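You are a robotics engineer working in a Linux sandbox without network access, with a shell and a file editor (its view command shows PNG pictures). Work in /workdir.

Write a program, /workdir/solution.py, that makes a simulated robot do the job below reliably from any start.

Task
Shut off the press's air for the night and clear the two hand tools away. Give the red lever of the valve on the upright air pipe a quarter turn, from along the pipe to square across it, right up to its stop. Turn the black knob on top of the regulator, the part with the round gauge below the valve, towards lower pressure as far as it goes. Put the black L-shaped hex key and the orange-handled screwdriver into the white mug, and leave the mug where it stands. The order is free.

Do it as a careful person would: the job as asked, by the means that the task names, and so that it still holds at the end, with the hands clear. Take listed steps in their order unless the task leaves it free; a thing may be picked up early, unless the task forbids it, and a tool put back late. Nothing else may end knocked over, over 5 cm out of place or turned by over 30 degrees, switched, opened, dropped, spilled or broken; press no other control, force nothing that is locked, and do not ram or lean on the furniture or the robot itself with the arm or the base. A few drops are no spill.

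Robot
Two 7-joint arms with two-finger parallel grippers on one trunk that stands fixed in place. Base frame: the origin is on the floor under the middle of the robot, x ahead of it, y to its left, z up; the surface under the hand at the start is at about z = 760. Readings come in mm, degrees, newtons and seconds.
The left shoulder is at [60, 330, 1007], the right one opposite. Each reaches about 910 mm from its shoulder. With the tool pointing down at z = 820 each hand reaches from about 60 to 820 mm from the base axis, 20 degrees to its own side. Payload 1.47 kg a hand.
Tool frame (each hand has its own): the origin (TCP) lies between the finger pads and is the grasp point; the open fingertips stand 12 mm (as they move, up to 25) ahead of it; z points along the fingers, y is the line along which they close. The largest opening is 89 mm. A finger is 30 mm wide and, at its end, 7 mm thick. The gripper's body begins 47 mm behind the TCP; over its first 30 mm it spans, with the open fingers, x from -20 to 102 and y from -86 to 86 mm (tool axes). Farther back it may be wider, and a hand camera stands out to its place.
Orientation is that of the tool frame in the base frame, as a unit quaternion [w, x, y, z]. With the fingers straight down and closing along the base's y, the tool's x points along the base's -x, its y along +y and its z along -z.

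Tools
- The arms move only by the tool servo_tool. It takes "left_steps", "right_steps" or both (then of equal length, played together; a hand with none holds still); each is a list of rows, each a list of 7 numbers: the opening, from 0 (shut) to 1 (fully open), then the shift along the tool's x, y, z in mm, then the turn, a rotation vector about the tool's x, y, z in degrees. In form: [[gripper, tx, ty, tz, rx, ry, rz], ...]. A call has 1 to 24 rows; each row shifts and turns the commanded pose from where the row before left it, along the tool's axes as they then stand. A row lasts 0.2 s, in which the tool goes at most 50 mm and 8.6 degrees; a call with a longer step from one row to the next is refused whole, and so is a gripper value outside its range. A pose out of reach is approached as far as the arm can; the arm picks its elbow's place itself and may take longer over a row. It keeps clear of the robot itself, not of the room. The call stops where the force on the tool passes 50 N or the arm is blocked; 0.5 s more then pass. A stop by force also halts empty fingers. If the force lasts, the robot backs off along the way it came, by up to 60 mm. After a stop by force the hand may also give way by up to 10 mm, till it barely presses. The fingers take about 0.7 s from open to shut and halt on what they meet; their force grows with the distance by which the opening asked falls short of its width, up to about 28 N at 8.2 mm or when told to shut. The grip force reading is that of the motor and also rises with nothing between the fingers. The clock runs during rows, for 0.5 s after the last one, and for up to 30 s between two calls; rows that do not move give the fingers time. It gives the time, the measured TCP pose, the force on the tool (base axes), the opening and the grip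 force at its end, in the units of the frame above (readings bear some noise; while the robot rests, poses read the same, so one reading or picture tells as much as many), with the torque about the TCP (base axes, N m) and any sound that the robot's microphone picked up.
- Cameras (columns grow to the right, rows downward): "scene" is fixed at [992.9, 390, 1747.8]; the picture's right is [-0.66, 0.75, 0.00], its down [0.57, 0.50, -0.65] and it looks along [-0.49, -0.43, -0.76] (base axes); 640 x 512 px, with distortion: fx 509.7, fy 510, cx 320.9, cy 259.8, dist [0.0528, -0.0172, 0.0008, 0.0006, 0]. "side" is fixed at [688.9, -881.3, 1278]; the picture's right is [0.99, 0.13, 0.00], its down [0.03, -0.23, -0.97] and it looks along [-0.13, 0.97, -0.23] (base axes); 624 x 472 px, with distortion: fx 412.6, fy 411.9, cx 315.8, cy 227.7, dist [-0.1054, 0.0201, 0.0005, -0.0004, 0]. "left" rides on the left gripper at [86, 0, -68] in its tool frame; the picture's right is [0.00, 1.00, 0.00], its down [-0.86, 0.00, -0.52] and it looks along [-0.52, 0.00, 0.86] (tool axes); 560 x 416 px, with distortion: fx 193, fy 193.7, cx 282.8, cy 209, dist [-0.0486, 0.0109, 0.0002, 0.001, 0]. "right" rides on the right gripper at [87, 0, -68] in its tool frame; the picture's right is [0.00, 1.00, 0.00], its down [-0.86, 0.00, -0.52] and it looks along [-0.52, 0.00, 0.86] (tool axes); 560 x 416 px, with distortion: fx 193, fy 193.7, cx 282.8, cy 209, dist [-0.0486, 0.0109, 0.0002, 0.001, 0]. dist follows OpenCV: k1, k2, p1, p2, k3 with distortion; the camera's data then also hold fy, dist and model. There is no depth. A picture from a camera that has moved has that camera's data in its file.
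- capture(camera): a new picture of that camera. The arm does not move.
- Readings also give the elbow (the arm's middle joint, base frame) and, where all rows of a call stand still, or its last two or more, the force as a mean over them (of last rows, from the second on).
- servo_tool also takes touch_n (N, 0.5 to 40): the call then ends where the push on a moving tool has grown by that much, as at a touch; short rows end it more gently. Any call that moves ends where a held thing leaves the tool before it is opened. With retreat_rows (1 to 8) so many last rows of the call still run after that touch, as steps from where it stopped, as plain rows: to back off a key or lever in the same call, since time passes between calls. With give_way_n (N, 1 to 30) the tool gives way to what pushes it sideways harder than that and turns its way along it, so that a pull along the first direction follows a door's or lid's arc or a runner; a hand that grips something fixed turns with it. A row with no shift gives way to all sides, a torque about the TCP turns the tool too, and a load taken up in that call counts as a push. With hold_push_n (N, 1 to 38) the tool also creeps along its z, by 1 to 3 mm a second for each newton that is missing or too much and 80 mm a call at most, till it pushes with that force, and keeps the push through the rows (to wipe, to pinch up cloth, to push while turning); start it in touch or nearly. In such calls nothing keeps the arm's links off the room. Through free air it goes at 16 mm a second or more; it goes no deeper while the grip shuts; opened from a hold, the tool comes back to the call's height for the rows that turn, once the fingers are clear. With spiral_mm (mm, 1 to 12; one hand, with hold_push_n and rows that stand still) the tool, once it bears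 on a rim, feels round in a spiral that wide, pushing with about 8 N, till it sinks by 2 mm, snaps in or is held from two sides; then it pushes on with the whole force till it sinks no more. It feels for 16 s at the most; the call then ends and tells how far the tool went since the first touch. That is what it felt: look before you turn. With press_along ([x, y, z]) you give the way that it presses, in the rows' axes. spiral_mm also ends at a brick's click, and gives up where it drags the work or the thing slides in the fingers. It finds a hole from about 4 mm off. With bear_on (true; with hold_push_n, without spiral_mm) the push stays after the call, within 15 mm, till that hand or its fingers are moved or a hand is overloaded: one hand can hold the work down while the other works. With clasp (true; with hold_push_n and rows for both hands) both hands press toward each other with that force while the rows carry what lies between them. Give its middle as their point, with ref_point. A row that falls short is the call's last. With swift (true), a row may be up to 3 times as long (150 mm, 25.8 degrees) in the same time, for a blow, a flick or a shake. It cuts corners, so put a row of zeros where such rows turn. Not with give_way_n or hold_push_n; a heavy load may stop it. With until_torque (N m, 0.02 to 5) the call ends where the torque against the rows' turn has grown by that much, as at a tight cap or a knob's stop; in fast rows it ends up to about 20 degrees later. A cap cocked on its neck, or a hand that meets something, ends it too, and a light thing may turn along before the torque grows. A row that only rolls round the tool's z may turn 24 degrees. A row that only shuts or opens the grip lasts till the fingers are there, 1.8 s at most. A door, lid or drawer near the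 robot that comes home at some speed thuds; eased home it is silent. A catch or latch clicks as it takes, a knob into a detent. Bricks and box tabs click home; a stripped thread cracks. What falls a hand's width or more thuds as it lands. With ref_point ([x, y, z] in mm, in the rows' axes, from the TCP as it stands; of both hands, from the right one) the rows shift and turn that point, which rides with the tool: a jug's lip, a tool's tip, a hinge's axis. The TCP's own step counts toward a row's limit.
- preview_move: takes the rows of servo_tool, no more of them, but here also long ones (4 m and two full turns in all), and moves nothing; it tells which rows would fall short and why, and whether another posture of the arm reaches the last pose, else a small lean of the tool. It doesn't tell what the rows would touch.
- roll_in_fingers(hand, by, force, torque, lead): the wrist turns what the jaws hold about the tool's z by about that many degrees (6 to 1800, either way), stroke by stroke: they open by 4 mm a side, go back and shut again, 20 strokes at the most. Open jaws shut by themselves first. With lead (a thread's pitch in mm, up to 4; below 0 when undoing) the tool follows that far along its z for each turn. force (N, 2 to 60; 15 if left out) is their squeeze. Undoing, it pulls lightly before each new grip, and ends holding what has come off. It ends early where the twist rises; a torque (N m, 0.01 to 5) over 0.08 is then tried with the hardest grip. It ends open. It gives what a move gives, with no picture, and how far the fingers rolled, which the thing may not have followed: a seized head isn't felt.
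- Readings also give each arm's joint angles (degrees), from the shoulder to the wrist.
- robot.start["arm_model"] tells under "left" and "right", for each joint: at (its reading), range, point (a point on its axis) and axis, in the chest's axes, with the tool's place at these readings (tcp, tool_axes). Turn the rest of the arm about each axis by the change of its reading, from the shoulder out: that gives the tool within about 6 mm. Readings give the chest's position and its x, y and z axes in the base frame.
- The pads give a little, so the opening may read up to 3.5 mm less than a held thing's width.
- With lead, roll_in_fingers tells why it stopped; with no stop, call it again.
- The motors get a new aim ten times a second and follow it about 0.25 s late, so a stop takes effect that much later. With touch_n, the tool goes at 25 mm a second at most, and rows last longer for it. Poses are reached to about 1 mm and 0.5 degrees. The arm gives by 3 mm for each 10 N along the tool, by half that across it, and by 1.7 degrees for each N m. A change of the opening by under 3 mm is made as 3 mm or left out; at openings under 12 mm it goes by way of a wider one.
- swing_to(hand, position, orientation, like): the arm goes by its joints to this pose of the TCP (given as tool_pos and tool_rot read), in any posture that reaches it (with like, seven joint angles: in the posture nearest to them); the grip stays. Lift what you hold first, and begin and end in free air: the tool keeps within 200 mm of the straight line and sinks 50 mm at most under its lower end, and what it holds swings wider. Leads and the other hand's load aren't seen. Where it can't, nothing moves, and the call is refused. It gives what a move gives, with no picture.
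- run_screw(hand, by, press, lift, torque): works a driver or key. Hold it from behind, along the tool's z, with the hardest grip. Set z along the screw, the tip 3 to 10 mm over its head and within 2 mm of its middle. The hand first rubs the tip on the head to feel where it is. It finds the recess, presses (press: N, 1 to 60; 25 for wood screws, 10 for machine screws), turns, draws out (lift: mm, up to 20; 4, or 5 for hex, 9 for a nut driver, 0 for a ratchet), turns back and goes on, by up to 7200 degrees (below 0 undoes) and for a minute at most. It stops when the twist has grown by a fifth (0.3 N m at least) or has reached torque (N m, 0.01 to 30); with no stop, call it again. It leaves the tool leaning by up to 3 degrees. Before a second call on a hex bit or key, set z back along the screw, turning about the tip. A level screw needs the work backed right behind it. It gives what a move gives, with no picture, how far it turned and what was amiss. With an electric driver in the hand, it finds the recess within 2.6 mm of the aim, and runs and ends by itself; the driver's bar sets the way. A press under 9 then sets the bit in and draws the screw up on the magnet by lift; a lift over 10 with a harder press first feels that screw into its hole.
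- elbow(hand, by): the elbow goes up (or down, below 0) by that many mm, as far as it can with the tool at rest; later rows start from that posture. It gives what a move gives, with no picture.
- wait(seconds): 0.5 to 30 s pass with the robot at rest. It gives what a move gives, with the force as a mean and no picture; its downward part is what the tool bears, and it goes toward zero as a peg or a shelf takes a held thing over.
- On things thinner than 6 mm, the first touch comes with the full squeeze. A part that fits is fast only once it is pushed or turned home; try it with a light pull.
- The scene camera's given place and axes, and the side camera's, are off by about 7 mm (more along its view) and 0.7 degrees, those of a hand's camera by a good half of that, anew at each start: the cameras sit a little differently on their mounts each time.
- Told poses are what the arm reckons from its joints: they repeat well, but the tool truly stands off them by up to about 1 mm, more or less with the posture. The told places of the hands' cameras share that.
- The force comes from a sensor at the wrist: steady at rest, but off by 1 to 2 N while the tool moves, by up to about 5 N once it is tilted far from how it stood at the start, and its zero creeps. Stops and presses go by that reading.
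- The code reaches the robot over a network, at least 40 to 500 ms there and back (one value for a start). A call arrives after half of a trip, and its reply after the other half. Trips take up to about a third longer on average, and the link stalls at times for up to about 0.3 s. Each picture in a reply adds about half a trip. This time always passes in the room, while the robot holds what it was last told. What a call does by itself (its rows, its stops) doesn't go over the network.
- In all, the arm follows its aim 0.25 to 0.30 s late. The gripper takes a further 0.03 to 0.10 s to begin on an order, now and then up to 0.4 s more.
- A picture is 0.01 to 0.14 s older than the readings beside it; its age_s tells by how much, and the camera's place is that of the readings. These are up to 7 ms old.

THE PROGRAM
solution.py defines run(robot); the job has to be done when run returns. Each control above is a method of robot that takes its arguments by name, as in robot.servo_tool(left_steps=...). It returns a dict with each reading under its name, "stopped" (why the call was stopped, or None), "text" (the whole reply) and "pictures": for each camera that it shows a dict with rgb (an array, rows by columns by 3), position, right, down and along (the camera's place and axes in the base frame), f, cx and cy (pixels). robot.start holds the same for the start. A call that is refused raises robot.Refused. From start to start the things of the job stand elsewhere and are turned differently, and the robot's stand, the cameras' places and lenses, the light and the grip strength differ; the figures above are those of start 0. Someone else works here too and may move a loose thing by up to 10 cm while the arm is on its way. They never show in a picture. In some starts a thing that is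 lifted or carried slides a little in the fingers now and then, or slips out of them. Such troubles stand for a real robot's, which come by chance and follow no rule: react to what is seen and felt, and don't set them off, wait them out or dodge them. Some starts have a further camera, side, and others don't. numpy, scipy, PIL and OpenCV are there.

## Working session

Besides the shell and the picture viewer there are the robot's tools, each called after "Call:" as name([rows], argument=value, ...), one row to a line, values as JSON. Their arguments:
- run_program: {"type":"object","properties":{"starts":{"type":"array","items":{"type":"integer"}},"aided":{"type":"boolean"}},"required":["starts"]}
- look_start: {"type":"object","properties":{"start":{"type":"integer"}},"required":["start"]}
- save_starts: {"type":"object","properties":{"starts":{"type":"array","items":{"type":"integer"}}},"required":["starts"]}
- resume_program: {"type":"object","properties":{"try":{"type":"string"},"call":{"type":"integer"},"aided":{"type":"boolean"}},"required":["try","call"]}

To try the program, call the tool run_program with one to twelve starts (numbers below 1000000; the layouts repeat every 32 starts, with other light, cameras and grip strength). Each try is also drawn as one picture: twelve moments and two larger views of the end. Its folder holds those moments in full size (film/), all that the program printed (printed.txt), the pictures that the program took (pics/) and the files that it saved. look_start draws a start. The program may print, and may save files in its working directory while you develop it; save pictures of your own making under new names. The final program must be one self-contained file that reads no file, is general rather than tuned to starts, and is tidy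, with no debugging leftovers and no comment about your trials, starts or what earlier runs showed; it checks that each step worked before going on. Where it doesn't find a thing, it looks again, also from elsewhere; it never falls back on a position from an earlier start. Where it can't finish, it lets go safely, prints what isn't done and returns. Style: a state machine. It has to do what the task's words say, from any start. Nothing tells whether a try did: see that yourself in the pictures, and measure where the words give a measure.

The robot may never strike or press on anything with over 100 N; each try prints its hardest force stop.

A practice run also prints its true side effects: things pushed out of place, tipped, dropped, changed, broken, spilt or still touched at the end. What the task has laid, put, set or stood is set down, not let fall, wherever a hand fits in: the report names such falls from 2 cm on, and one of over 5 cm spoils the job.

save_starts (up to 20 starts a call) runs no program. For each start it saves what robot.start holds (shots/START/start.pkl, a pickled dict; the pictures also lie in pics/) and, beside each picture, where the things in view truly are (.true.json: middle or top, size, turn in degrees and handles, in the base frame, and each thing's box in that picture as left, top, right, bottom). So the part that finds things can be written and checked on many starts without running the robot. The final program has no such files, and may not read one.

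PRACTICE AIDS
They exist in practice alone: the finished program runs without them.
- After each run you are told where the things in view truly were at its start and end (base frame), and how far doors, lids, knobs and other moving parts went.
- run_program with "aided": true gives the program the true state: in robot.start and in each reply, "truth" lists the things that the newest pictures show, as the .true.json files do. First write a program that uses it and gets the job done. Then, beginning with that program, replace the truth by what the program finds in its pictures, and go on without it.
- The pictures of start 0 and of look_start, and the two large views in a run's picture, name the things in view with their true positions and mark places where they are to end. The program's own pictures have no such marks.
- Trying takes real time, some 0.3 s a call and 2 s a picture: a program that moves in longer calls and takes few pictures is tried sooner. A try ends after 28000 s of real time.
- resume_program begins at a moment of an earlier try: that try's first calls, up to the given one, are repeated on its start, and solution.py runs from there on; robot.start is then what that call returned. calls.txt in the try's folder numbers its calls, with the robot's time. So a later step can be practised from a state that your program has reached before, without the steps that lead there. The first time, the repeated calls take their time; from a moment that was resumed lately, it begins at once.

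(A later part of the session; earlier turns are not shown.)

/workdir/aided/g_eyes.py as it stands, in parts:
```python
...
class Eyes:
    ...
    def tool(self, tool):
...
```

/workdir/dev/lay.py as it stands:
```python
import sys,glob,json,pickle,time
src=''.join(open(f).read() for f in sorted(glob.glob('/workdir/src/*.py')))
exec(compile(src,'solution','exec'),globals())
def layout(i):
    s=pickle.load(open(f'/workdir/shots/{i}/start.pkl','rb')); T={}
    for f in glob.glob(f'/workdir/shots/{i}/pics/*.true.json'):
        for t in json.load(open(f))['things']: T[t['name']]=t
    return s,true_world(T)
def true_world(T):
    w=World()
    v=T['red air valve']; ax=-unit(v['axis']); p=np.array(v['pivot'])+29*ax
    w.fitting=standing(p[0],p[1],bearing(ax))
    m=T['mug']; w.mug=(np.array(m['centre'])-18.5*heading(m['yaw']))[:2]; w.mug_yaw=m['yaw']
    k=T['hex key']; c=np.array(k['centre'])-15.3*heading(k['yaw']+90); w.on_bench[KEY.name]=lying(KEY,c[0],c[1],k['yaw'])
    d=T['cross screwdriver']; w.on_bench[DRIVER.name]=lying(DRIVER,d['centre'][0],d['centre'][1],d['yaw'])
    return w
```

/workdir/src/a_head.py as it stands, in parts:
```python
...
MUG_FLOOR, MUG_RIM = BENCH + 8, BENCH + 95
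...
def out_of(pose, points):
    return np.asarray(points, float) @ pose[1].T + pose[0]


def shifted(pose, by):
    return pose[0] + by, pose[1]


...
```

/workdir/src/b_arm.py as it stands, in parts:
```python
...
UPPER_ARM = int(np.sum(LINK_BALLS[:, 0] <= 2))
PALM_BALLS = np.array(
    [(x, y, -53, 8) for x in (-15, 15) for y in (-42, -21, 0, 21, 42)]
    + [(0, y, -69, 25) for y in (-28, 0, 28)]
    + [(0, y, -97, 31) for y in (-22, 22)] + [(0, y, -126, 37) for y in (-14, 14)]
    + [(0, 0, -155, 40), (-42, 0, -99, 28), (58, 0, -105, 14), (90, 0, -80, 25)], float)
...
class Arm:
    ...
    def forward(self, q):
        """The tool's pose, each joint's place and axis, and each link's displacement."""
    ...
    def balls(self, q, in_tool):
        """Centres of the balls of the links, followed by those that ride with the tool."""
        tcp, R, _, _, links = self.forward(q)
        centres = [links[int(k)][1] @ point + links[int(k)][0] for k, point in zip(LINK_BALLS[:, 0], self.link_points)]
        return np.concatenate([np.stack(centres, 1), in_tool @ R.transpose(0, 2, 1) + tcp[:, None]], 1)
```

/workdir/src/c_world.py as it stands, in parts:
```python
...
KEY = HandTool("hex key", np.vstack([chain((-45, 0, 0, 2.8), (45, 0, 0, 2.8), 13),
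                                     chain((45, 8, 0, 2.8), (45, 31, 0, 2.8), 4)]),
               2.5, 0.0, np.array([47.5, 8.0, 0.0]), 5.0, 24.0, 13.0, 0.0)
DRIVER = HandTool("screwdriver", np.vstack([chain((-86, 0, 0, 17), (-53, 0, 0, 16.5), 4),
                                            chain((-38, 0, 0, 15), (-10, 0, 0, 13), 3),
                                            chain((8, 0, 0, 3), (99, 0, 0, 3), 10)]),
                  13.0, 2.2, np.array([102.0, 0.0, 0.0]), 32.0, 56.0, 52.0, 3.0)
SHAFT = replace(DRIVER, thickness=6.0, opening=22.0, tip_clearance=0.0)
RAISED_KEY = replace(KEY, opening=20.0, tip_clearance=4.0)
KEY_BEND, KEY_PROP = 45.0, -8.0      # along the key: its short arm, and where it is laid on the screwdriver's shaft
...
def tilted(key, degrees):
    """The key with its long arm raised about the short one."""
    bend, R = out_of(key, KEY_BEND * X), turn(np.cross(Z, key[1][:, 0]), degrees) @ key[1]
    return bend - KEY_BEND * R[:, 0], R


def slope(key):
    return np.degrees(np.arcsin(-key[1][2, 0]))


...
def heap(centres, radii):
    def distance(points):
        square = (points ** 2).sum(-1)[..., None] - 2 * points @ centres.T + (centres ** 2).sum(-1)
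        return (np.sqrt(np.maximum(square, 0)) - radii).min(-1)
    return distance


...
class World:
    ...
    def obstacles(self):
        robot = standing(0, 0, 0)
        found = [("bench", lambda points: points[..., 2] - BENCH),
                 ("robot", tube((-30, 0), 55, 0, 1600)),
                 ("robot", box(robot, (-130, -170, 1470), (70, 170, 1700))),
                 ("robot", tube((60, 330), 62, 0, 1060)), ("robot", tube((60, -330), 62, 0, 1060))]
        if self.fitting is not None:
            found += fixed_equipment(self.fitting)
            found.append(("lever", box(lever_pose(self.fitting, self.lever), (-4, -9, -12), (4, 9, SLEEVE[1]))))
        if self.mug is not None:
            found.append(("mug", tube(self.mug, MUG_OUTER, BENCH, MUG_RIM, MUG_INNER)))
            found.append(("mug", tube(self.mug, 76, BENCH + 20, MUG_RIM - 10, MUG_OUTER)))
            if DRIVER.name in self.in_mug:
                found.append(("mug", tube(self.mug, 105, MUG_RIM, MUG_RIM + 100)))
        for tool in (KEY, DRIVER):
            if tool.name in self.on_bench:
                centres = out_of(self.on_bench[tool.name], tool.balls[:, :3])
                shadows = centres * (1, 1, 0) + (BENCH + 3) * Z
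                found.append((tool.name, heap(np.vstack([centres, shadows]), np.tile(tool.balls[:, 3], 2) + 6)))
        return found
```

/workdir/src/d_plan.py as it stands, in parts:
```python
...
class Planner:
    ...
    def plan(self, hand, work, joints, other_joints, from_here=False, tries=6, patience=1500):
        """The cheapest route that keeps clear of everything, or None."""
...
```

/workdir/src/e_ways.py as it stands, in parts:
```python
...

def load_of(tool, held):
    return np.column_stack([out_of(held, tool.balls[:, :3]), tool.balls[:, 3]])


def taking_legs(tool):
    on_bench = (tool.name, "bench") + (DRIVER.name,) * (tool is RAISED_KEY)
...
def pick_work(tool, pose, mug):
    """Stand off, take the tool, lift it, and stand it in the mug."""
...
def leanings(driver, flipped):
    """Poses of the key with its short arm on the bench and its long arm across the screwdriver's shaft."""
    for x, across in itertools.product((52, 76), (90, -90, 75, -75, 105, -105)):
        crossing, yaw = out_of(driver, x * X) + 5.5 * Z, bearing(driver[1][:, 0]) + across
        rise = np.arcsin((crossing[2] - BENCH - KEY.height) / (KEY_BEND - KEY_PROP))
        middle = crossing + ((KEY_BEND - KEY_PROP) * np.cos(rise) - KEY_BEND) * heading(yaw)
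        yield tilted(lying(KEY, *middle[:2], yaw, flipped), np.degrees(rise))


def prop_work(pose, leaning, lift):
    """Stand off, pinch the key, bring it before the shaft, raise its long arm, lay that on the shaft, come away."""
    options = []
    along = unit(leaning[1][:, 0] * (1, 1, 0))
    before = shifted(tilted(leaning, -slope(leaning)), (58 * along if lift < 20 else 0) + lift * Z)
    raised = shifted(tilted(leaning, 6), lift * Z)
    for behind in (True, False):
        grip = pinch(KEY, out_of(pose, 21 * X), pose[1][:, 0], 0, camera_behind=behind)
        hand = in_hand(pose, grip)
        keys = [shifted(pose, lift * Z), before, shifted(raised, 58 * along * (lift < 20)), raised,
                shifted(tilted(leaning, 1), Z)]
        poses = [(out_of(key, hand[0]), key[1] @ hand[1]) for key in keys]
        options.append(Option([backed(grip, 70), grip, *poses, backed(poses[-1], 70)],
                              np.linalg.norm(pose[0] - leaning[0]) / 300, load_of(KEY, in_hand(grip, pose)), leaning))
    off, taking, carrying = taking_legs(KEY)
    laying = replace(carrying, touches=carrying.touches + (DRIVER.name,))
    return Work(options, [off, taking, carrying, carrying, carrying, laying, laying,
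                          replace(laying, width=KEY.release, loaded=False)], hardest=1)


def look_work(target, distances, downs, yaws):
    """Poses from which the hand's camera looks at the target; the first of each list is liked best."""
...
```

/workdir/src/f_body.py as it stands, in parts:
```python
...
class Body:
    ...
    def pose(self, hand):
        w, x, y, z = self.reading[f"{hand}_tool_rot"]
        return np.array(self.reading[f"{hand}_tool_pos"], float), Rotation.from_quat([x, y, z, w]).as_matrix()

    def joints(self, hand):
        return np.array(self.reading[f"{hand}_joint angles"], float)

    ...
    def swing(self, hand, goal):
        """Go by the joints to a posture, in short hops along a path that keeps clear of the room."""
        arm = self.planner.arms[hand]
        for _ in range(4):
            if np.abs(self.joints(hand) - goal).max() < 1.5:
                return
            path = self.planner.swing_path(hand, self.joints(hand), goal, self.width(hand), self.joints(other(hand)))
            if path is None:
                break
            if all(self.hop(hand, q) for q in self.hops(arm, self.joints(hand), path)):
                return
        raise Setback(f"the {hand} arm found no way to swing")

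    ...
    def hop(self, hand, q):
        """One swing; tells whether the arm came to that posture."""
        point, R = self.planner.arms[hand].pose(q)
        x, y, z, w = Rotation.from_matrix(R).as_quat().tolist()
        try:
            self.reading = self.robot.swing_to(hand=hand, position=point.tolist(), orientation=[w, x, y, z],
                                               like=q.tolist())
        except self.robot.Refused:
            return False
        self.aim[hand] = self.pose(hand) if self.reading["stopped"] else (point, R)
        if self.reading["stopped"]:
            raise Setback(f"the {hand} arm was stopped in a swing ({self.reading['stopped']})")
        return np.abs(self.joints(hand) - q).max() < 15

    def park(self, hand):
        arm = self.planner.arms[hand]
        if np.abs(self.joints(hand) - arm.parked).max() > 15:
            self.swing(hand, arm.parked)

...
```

```bash
cd /workdir && for s in 10 27 26 6 0; do echo "=== $s"; grep -E 'PROP|SETBACK|PUT|inhand.*15\.|prop \||inside' runs/017_start$s/printed.txt | cut -c1-170 | grep -v 'want \[-57'; done; echo; grep -v '^\.\.' runs/017_start18/printed.txt | cut -c1-200
```

```text
=== 10
t=60 prop | left [535.9, 152.4, 792.2] F [0.2, 0.1, -0.3] T [-0.02, 0.03, 0.0] w 6.5 27.8  
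PROP 1 [ 1.7 -0.7 -4.9] 7.9 14.3 1.0
   inhand lifted [ 30.4 -15.4  39.1] want [ 29.7 -15.3  39.8] handle [22.2  0.5 34.4] 8
   inhand over [ 30.2 -14.1  39.9] want [ 29.7 -15.3  39.8] handle [22.1  0.4 34.9] 71
t=91 inside [-0.4 -0.7 -0.2] | left [326.0, 159.1, 876.3] F [0.1, 0.1, -0.1] T [0.0, 0.01, 0.0] w 6.0 27.2  
   inhand inside [ 29.7 -15.2  39.4] want [ 29.7 -15.3  39.8] handle [22.   0.2 34.1] 71
PUT [309.0, 160.0, 813.0] 74 [765.0, 862.0]
t=151 inside [1.5 1.  0.2] | left [344.9, 185.5, 919.6] F [0.0, 0.5, -1.2] T [0.01, -0.05, -0.04] w 32.0 28.0 stopped in row 4 (left hand): the force on the tool changed 
PUT [345.0, 184.0, 861.0] 46 [776.0, 946.0]
=== 27
t=47 prop | right [353.0, -167.3, 791.8] F [-0.5, 0.4, -1.1] T [-0.09, -0.09, 0.02] w 6.4 26.9  
PROP 1 [ 2.1 -0.8 -4.5] 8.5 14.3 0.0
   inhand lifted [-33.7  15.3  29.8] want [-34.2  15.3  30.2] handle [-25.3  -0.5  25.9] 9
   inhand over [-32.9  15.5  32.7] want [-34.2  15.3  30.2] handle [-24.5   0.5  27.2] 74
t=77 inside [ 0.  -0.2  0.6] | right [381.0, 100.3, 873.1] F [-1.1, 0.4, -1.5] T [-0.03, -0.25, -0.04] w 6.0 26.6  
   inhand inside [-33.   14.3  32.4] want [-34.2  15.3  30.2] handle [-24.1  -0.7  27.6] 74
PUT [393.0, 89.0, 812.0] 71 [765.0, 859.0]
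t=113 inside [-1.9 -0.5 -0. ] | left [345.8, 80.6, 917.7] F [-1.3, 0.4, -0.4] T [0.0, -0.16, 0.13] w 32.8 27.9 stopped in row 4 (left hand): the force on the tool changed
PUT [361.0, 86.0, 859.0] 58 [764.0, 954.0]
=== 26
t=71 prop | left [637.2, 83.4, 792.5] F [-0.1, 0.1, -0.2] T [0.02, -0.03, 0.02] w 6.4 27.4  
PROP 1 [ 2.2 -0.4 -4.5] 8.5 14.3 -1.0
   inhand lifted [ 29.5 -14.8  38.2] want [ 29.5 -15.3  39.2] handle [21.5 -0.3 33.6] 9
   inhand over [ 29.7 -16.   38. ] want [ 29.5 -15.3  39.2] handle [21.4 -0.1 33.2] 71
t=94 inside [-0.6 -0.1 -0.2] | left [401.1, 112.7, 875.8] F [0.4, 0.2, 0.0] T [0.06, 0.04, 0.08] w 6.0 26.5  
   inhand inside [ 29.5 -15.6  38.8] want [ 29.5 -15.3  39.2] handle [21.2  0.3 34. ] 71
PUT [414.0, 113.0, 813.0] 75 [765.0, 862.0]
t=138 inside [ 0.4  2.4 -0.3] | left [413.7, 142.2, 917.4] F [-0.3, -0.4, -0.3] T [0.14, 0.01, 0.07] w 32.8 28.2 stopped in row 4 (left hand): the force on the tool chang
PUT [414.0, 131.0, 862.0] 50 [774.0, 950.0]
=== 6
t=41 prop | right [550.1, -165.1, 789.3] F [0.0, -0.2, 0.1] T [0.03, 0.01, 0.0] w 0.0 22.5 stopped in row 19 (right hand): the held thing left the tool; the comm 
PROP 1 [ 10.   73.8 -11.9] -0.0 15.3 5.0
t=65 prop | right [553.1, -225.5, 791.8] F [0.3, 0.0, -0.2] T [0.0, 0.04, -0.01] w 6.5 27.9  
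PROP 1 [-0.5 -1.  -3.4] 10.9 15.3 -2.0
   inhand lifted [-36.9  15.2  17.4] want [-37.3  15.3  18. ] handle [-27.9  -0.1  15.4] 11
   inhand over [-37.2  14.7  17.9] want [-37.3  15.3  18. ] handle [-28.1  -0.1  15.7] 71
t=96 inside [-0.5 -0.8 -0.6] | right [433.7, -46.0, 867.6] F [0.2, 0.2, -0.7] T [-0.08, 0.01, 0.0] w 5.6 27.2  
   inhand inside [-37.   15.3  17. ] want [-37.3  15.3  18. ] handle [-27.9  -0.4  14.9] 71
PUT [417.0, -51.0, 812.0] 68 [765.0, 858.0]
t=137 inside [-1.1  1.8  0.6] | right [407.4, -9.5, 918.3] F [-0.4, -0.3, 0.7] T [-0.07, -0.07, -0.03] w 33.1 28.2 stopped in row 4 (right hand): the force on the tool ch
PUT [414.0, -26.0, 857.0] 55 [763.0, 950.0]
=== 0
t=62 prop | left [586.0, -86.6, 810.3] F [-0.3, -0.1, 0.0] T [0.02, -0.04, -0.01] w 0.0 22.8 stopped in row 18 (left hand): the held thing left the tool; the comma 
PROP 24 [12.5 12.5 -4.3] 9.7 15.3 24.0
   inhand lifted [-38.5 -14.8  17.9] want [-37.5 -15.3  18.9] handle [-28.6  -0.1  16.9] 171
   inhand over [-38.  -14.   18.3] want [-37.5 -15.3  18.9] handle [-28.6   0.5  16.8] 109
t=98 inside [-0.3 -0.  -0.6] | right [486.2, 37.3, 868.2] F [-1.9, 0.0, -0.9] T [-0.07, -0.2, 0.18] w 5.5 27.0  
   inhand inside [-38.2 -15.1  18.2] want [-37.5 -15.3  18.9] handle [-29.    0.3  16.1] 109
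PUT [503.0, 40.0, 812.0] 110 [765.0, 858.0]
t=134 inside [ 0.7 -0.8 -0.7] | right [517.2, 23.3, 917.0] F [-1.4, 0.5, 0.0] T [0.02, -0.13, 0.03] w 33.1 28.3 stopped in row 4 (right hand): the force on the tool chang
PUT [504.0, 35.0, 857.0] 56 [762.0, 951.0]

      moved hex key [768.0, -167.0, 762.0] 30.0 0
      moved mug [323.0, 70.0, 807.0] 37.0 0
      moved cross screwdriver [421.0, -137.0, 775.0] 29.0 0
t=28 pressed [ 0.1 -0.1  0.5] | right [751.2, -194.5, 788.5] F [-3.5, -0.9, 6.8] T [-0.04, 0.18, 0.01] w 24.0 0.8  
t=29 shut | right [751.7, -193.6, 788.0] F [-0.6, 0.1, 6.4] T [-0.05, 0.06, -0.01] w 6.0 27.0  
      moved hex key [513.0, -112.0, 762.0] 30.0 0
t=34 fetchhex | right [497.1, -138.9, 787.9] F [-0.2, 0.1, 1.9] T [0.0, 0.02, -0.02] w 6.0 27.3  
t=35 released | right [497.5, -139.3, 788.3] F [-0.1, -0.8, 3.3] T [0.0, 0.03, 0.0] w 12.4 0.1  
t=48 pressed [-0.  -0.1  0.4] | right [538.8, -114.9, 785.3] F [-3.6, -1.9, 8.1] T [-0.05, 0.12, -0.01] w 24.4 0.0  
t=49 shut | right [540.1, -114.0, 785.3] F [-0.9, -0.3, 7.2] T [-0.03, 0.08, 0.04] w 6.5 27.8  
      moved hex key [517.0, -121.0, 762.0] 14.0 0
t=52 prop | right [542.5, -132.6, 789.3] F [0.0, 0.0, 1.0] T [0.01, 0.01, -0.01] w 0.0 23.0 stopped in row 12 (right hand): the held thing left the tool; the comm 
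      moved hex key [518.0, -114.0, 762.0] 14.0 0
t=54 released | right [542.8, -132.2, 790.0] F [-0.5, -0.3, 2.6] T [0.03, 0.01, -0.02] w 12.8 0.1  
PROP 1 [ 27.9 -23.1 -11.1] -0.0 14.3 60.0
t=66 pressed [-0.1  0.6  0.4] | right [541.0, -123.2, 785.3] F [-3.6, -1.8, 8.5] T [-0.03, 0.11, 0.01] w 23.6 0.0  
t=68 shut | right [542.1, -122.8, 785.3] F [-1.1, -1.0, 8.8] T [-0.05, 0.2, 0.07] w 6.5 27.6  
      moved hex key [538.0, -125.0, 762.0] -47.0 0
t=75 prop | right [540.1, -155.9, 793.2] F [0.1, -0.4, 0.3] T [0.05, -0.02, -0.01] w 0.0 22.2 stopped in row 9 (right hand): the held thing left the tool; the comma 
      moved hex key [543.0, -120.0, 762.0] -46.0 0
t=76 released | right [540.4, -155.8, 794.0] F [0.2, 0.0, 2.3] T [0.03, -0.04, -0.01] w 12.8 0.1  
PROP 1 [ 39.2 -24.9 -11.1] -0.0 14.3 0.0
```

```bash
cd /workdir && python - <<'E'
s=open('src/c_world.py').read()
s=s.replace("13.0, 2.2, np.array([102.0","10.5, 4.1, np.array([102.0").replace("opening=20.0, tip_clearance=4.0","opening=20.0, tip_clearance=3.0")
old=s[s.index("        for tool in (KEY, DRIVER):\n            if tool.name in self.on_bench"):]
new='''        balls = {tool.name: load_of(tool, self.on_bench[tool.name]) for tool in (KEY, DRIVER)
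                 if tool.name in self.on_bench}
        margin = 6.0
        if len(balls) == 2:
            key, driver = balls.values()
            margin = min(margin, (heap(driver[:, :3], driver[:, 3])(key[:, :3]) - key[:, 3]).min() - 3)
        return found + [(name, heap(b[:, :3], b[:, 3] + margin)) for name, b in balls.items()]


'''
s=s.replace(old,new)
s=s.replace('''def slope(key):''','''def load_of(tool, pose):
    return np.column_stack([out_of(pose, tool.balls[:, :3]), tool.balls[:, 3]])


def slope(key):''')
open('src/c_world.py','w').write(s)
s=open('src/e_ways.py').read()
s=s.replace('''def load_of(tool, held):
    return np.column_stack([out_of(held, tool.balls[:, :3]), tool.balls[:, 3]])


''','')
s=s.replace("itertools.product((52, 76), (90","itertools.product((42, 62), (90")
s=s.replace("raised = shifted(tilted(leaning, 6), lift * Z)","raised = shifted(tilted(leaning, 4), max(lift, 7) * Z)").replace("shifted(tilted(leaning, 1), Z)]","shifted(leaning, 2.5 * Z)]")
open('src/e_ways.py','w').write(s)
E
tail -12 runs/013_start30/calls.txt; tail -22 runs/013_start10/calls.txt; ls runs/013_start30/*.pkl runs/013_start10/*.pkl | tail -40 | tr '\n' ' '
```

```text
143 231.8 s swing_to
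144 233.3 s swing_to
145 234.8 s swing_to
146 236.2 s swing_to
147 238.4 s swing_to
148 239.8 s swing_to
149 242.0 s swing_to
150 244.2 s swing_to
151 246.3 s swing_to
152 247.5 s swing_to
153 248.8 s swing_to
154 248.9 s capture
189 312.1 s swing_to
190 313.9 s swing_to
191 315.8 s swing_to
192 317.6 s swing_to
193 319.5 s swing_to
194 319.9 s capture
195 321.9 s capture
196 324.1 s swing_to
197 326.0 s swing_to
198 328.0 s swing_to
199 330.0 s swing_to
200 330.4 s capture
201 332.4 s capture
202 334.4 s swing_to
203 336.2 s swing_to
204 338.0 s swing_to
205 339.8 s swing_to
206 340.2 s capture
207 342.2 s swing_to
208 344.7 s swing_to
209 346.5 s swing_to
210 348.2 s swing_to
runs/013_start10/26_pickhex.pkl runs/013_start10/27_liftedhex.pkl runs/013_start10/28_setback.pkl runs/013_start10/29_scenepickhex.pkl runs/013_start10/30_pickhex.pkl runs/013_start10/31_liftedhex.pkl runs/013_start10/32_setback.pkl runs/013_start10/33_scenepickscr.pkl runs/013_start10/34_pickscr.pkl runs/013_start10/35_liftedscr.pkl runs/013_start10/36_setback.pkl runs/013_start10/37_scenepickscr.pkl runs/013_start10/38_pickscr.pkl runs/013_start10/39_liftedscr.pkl runs/013_start10/40_setback.pkl runs/013_start10/41_scenepickscr.pkl runs/013_start10/42_setback.pkl runs/013_start10/43_scenepickscr.pkl runs/013_start10/44_setback.pkl runs/013_start10/45_scenepickscr.pkl runs/013_start10/46_setback.pkl runs/013_start30/01_survey.pkl runs/013_start30/02_survey.pkl runs/013_start30/03_survey.pkl runs/013_start30/04_fitting.pkl runs/013_start30/05_lever0.pkl runs/013_start30/06_lever1.pkl runs/013_start30/07_knob0.pkl runs/013_start30/08_knob1.pkl runs/013_start30/09_fetch0hex.pkl runs/013_start30/10_fetch1hex.pkl runs/013_start30/11_fetch0hex.pkl runs/013_start30/12_fetch1hex.pkl runs/013_start30/13_scenepickhex.pkl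 runs/013_start30/14_pickhex.pkl runs/013_start30/15_liftedhex.pkl runs/013_start30/16_overhex.pkl runs/013_start30/17_sceneoverhex.pkl runs/013_start30/18_insidehex.pkl runs/013_start30/19_setback.pkl 
```

```bash
cd /workdir/dev && export OMP_NUM_THREADS=1 && cat > sw.py <<'E'
from lay import *
for run,i in (('013_start30',30),('013_start10',10)):
    f=sorted(glob.glob(f'/workdir/runs/{run}/*.pkl'))
    for x in f[-4:]:
        pic,rd,T,seen=pickle.load(open(x,'rb')); print(x[-22:],rd['time_s'],rd['left_joint angles'],rd['left_width'],rd['right_joint angles'],rd['left_tool_pos'],rd['right_tool_pos'])
E
python sw.py
```

```text
start30/16_overhex.pkl 221.6 [-33.8, -25.0, -0.4, 80.0, -0.3, 121.9, 0.8] 88.7 [-49.8, 39.7, 71.1, 114.4, 14.5, 102.3, -128.7] [265.0, 471.9, 1312.3] [316.5, -142.3, 970.4]
30/17_sceneoverhex.pkl 221.6 [-33.8, -25.0, -0.4, 80.0, -0.3, 121.9, 0.8] 88.7 [-49.8, 39.7, 71.1, 114.4, 14.5, 102.3, -128.7] [265.0, 471.9, 1312.3] [316.5, -142.3, 970.4]
art30/18_insidehex.pkl 227.4 [-33.8, -25.0, -0.4, 80.0, -0.3, 121.9, 0.8] 88.7 [-42.5, 49.0, 61.1, 116.0, 6.1, 92.7, -132.0] [265.0, 472.1, 1312.2] [318.4, -142.0, 873.9]
start30/19_setback.pkl 248.8 [63.1, 0.5, 13.4, 114.6, -35.0, 61.7, 92.5] 88.7 [-33.3, -24.8, -1.0, 79.8, -0.4, 122.2, 0.6] [278.3, -133.5, 1012.1] [263.6, -473.1, 1312.2]
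10/43_scenepickscr.pkl 319.5 [31.7, -0.5, -22.5, 133.5, 7.0, 54.2, 125.9] 88.7 [-33.0, -24.9, -0.9, 80.0, -0.5, 122.0, 0.7] [450.5, 247.5, 870.1] [264.5, -472.4, 1312.0]
start10/44_setback.pkl 330.0 [31.7, -0.5, -22.5, 133.5, 7.0, 54.2, 125.9] 88.7 [-33.0, -24.9, -0.9, 80.0, -0.5, 122.0, 0.7] [450.5, 247.5, 870.1] [264.5, -472.4, 1312.0]
10/45_scenepickscr.pkl 330.0 [31.7, -0.5, -22.5, 133.5, 7.0, 54.2, 125.9] 88.7 [-33.0, -24.9, -0.9, 80.0, -0.5, 122.0, 0.7] [450.5, 247.5, 870.1] [264.5, -472.4, 1312.0]
start10/46_setback.pkl 339.8 [31.7, -0.5, -22.5, 133.5, 7.0, 54.2, 125.9] 88.7 [-33.0, -24.9, -0.9, 80.0, -0.5, 122.0, 0.7] [450.5, 247.5, 870.1] [264.5, -472.4, 1312.0]
```

```bash
cd /workdir/dev && export OMP_NUM_THREADS=1 && cat > sw.py <<'E'
from lay import *
np.set_printoptions(precision=1,suppress=True,linewidth=200)
for run,i,f in (('013_start30',30,'19_setback'),('013_start10',10,'44_setback')):
    pic,rd,T,seen=pickle.load(open(f'/workdir/runs/{run}/{f}.pkl','rb'))
    s,_=layout(i); w=true_world(T); w.lever=90; P=Planner(s,w); A=P.arms['left']
    q=np.array(rd['left_joint angles']); print('at',q, A.pose(q)[0])
    if i==30: w.on_bench.pop(KEY.name); wk=look_work(np.array([*w.mug, MUG_RIM]), (260, 300), (90, 80), np.arange(-90, 91, 15))
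    else: wk=pick_work(DRIVER,w.on_bench[DRIVER.name],w.mug)
    for k in range(4):
        r=P.plan('left',wk,q,P.arms['right'].parked); print(r.joints[0],r.cost,A.pose(r.joints[0])[0], A.forward(r.joints[:1])[2][0,3])
    print('elbow',A.forward(q[None])[2][0,3])
E
python sw.py
```

```text
at [ 63.1   0.5  13.4 114.6 -35.   61.7  92.5] [ 278.1 -133.8 1011.8]
[ 68.9   0.5   7.6 114.5 -34.9  61.9  92.5] 0.0388513209585111 [ 277.9 -133.6 1012. ] [  73.3  276.2 1299.5]
[ 74.    0.5   2.5 114.5 -34.9  61.9  92.5] 0.07272763639872062 [ 277.9 -133.6 1012. ] [  73.1  276.1 1299.5]
[ 72.6   0.5   3.9 114.5 -34.9  61.9  92.5] 0.06366486704320488 [ 277.9 -133.6 1012. ] [  73.1  276.2 1299.5]
[ 50.3   0.6  26.3 114.5 -35.1  62.   92.7] 0.08623627821963153 [ 277.9 -133.6 1012. ] [  74.2  276.4 1299.5]
elbow [  73.5  276.5 1299.6]
at [ 31.7  -0.5 -22.5 133.5   7.   54.2 125.9] [450.3 247.2 869.8]
[ 19.   -0.5  -9.8 133.6   7.1  54.1 125.7] 3.3958487879532755 [450.7 247.5 869.9] [ 109.4  322.6 1300.5]
[ 17.2  -0.5  -8.  133.6   7.1  54.1 125.7] 3.3956339966224176 [450.7 247.5 869.9] [ 109.4  322.5 1300.5]
[ 42.7  -0.6 -33.5 133.6   6.8  54.  125.9] 3.4889377675070947 [450.7 247.5 869.9] [ 109.6  323.8 1300.5]
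[ 11.6  -0.5  -2.5 133.6   7.1  54.1 125.6] 3.389051564415338 [450.7 247.5 869.9] [ 109.3  322.3 1300.5]
elbow [ 109.7  323.  1300.4]
```

```bash
cd /workdir && python - <<'E'
s=open('src/b_arm.py').read()
s=s.rstrip('\n')+'''

    def apart(self, a, b):
        """The farthest that any part from the elbow on lies from itself in two postures."""
        centres = self.balls(np.array([a, b], float), PALM_BALLS[:, :3])[:, UPPER_ARM:]
        return np.linalg.norm(centres[0] - centres[1], axis=1).max()


'''
open('src/b_arm.py','w').write(s)
s=open('src/f_body.py').read()
s=s.replace("if np.abs(self.joints(hand) - goal).max() < 1.5:","if arm.apart(self.joints(hand), goal) < 2:")
s=s.replace("return np.abs(self.joints(hand) - q).max() < 15","return self.planner.arms[hand].apart(self.joints(hand), q) < 60")
s=s.replace("if np.abs(self.joints(hand) - arm.parked).max() > 15:","if arm.apart(self.joints(hand), arm.parked) > 60:")
open('src/f_body.py','w').write(s)
E
cat > dev/mont.py <<'E'
import sys,pickle,glob,cv2,numpy as np
out=sys.argv[1]; cols=int(sys.argv[2]); ims=[]
for pat in sys.argv[3:]:
    for f in sorted(glob.glob('/workdir/runs/'+pat+'.pkl')):
        im=pickle.load(open(f,'rb'))[0]['rgb']; im=cv2.resize(np.ascontiguousarray(im),(560,416)); cv2.putText(im,f[14:-4],(3,12),0,0.45,(255,255,0)); ims.append(im)
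while len(ims)%cols: ims.append(ims[0]*0)
cv2.imwrite(f'/workdir/v/{out}.png',np.vstack([np.hstack(ims[i:i+cols]) for i in range(0,len(ims),cols)])[...,::-1])
E
python dev/mont.py m1 3 '013_start2/0[1-9]*' && python dev/mont.py m2 3 '017_start26/0[4-9]*' '017_start26/1[0-5]*'
```

```text
(no output)
```

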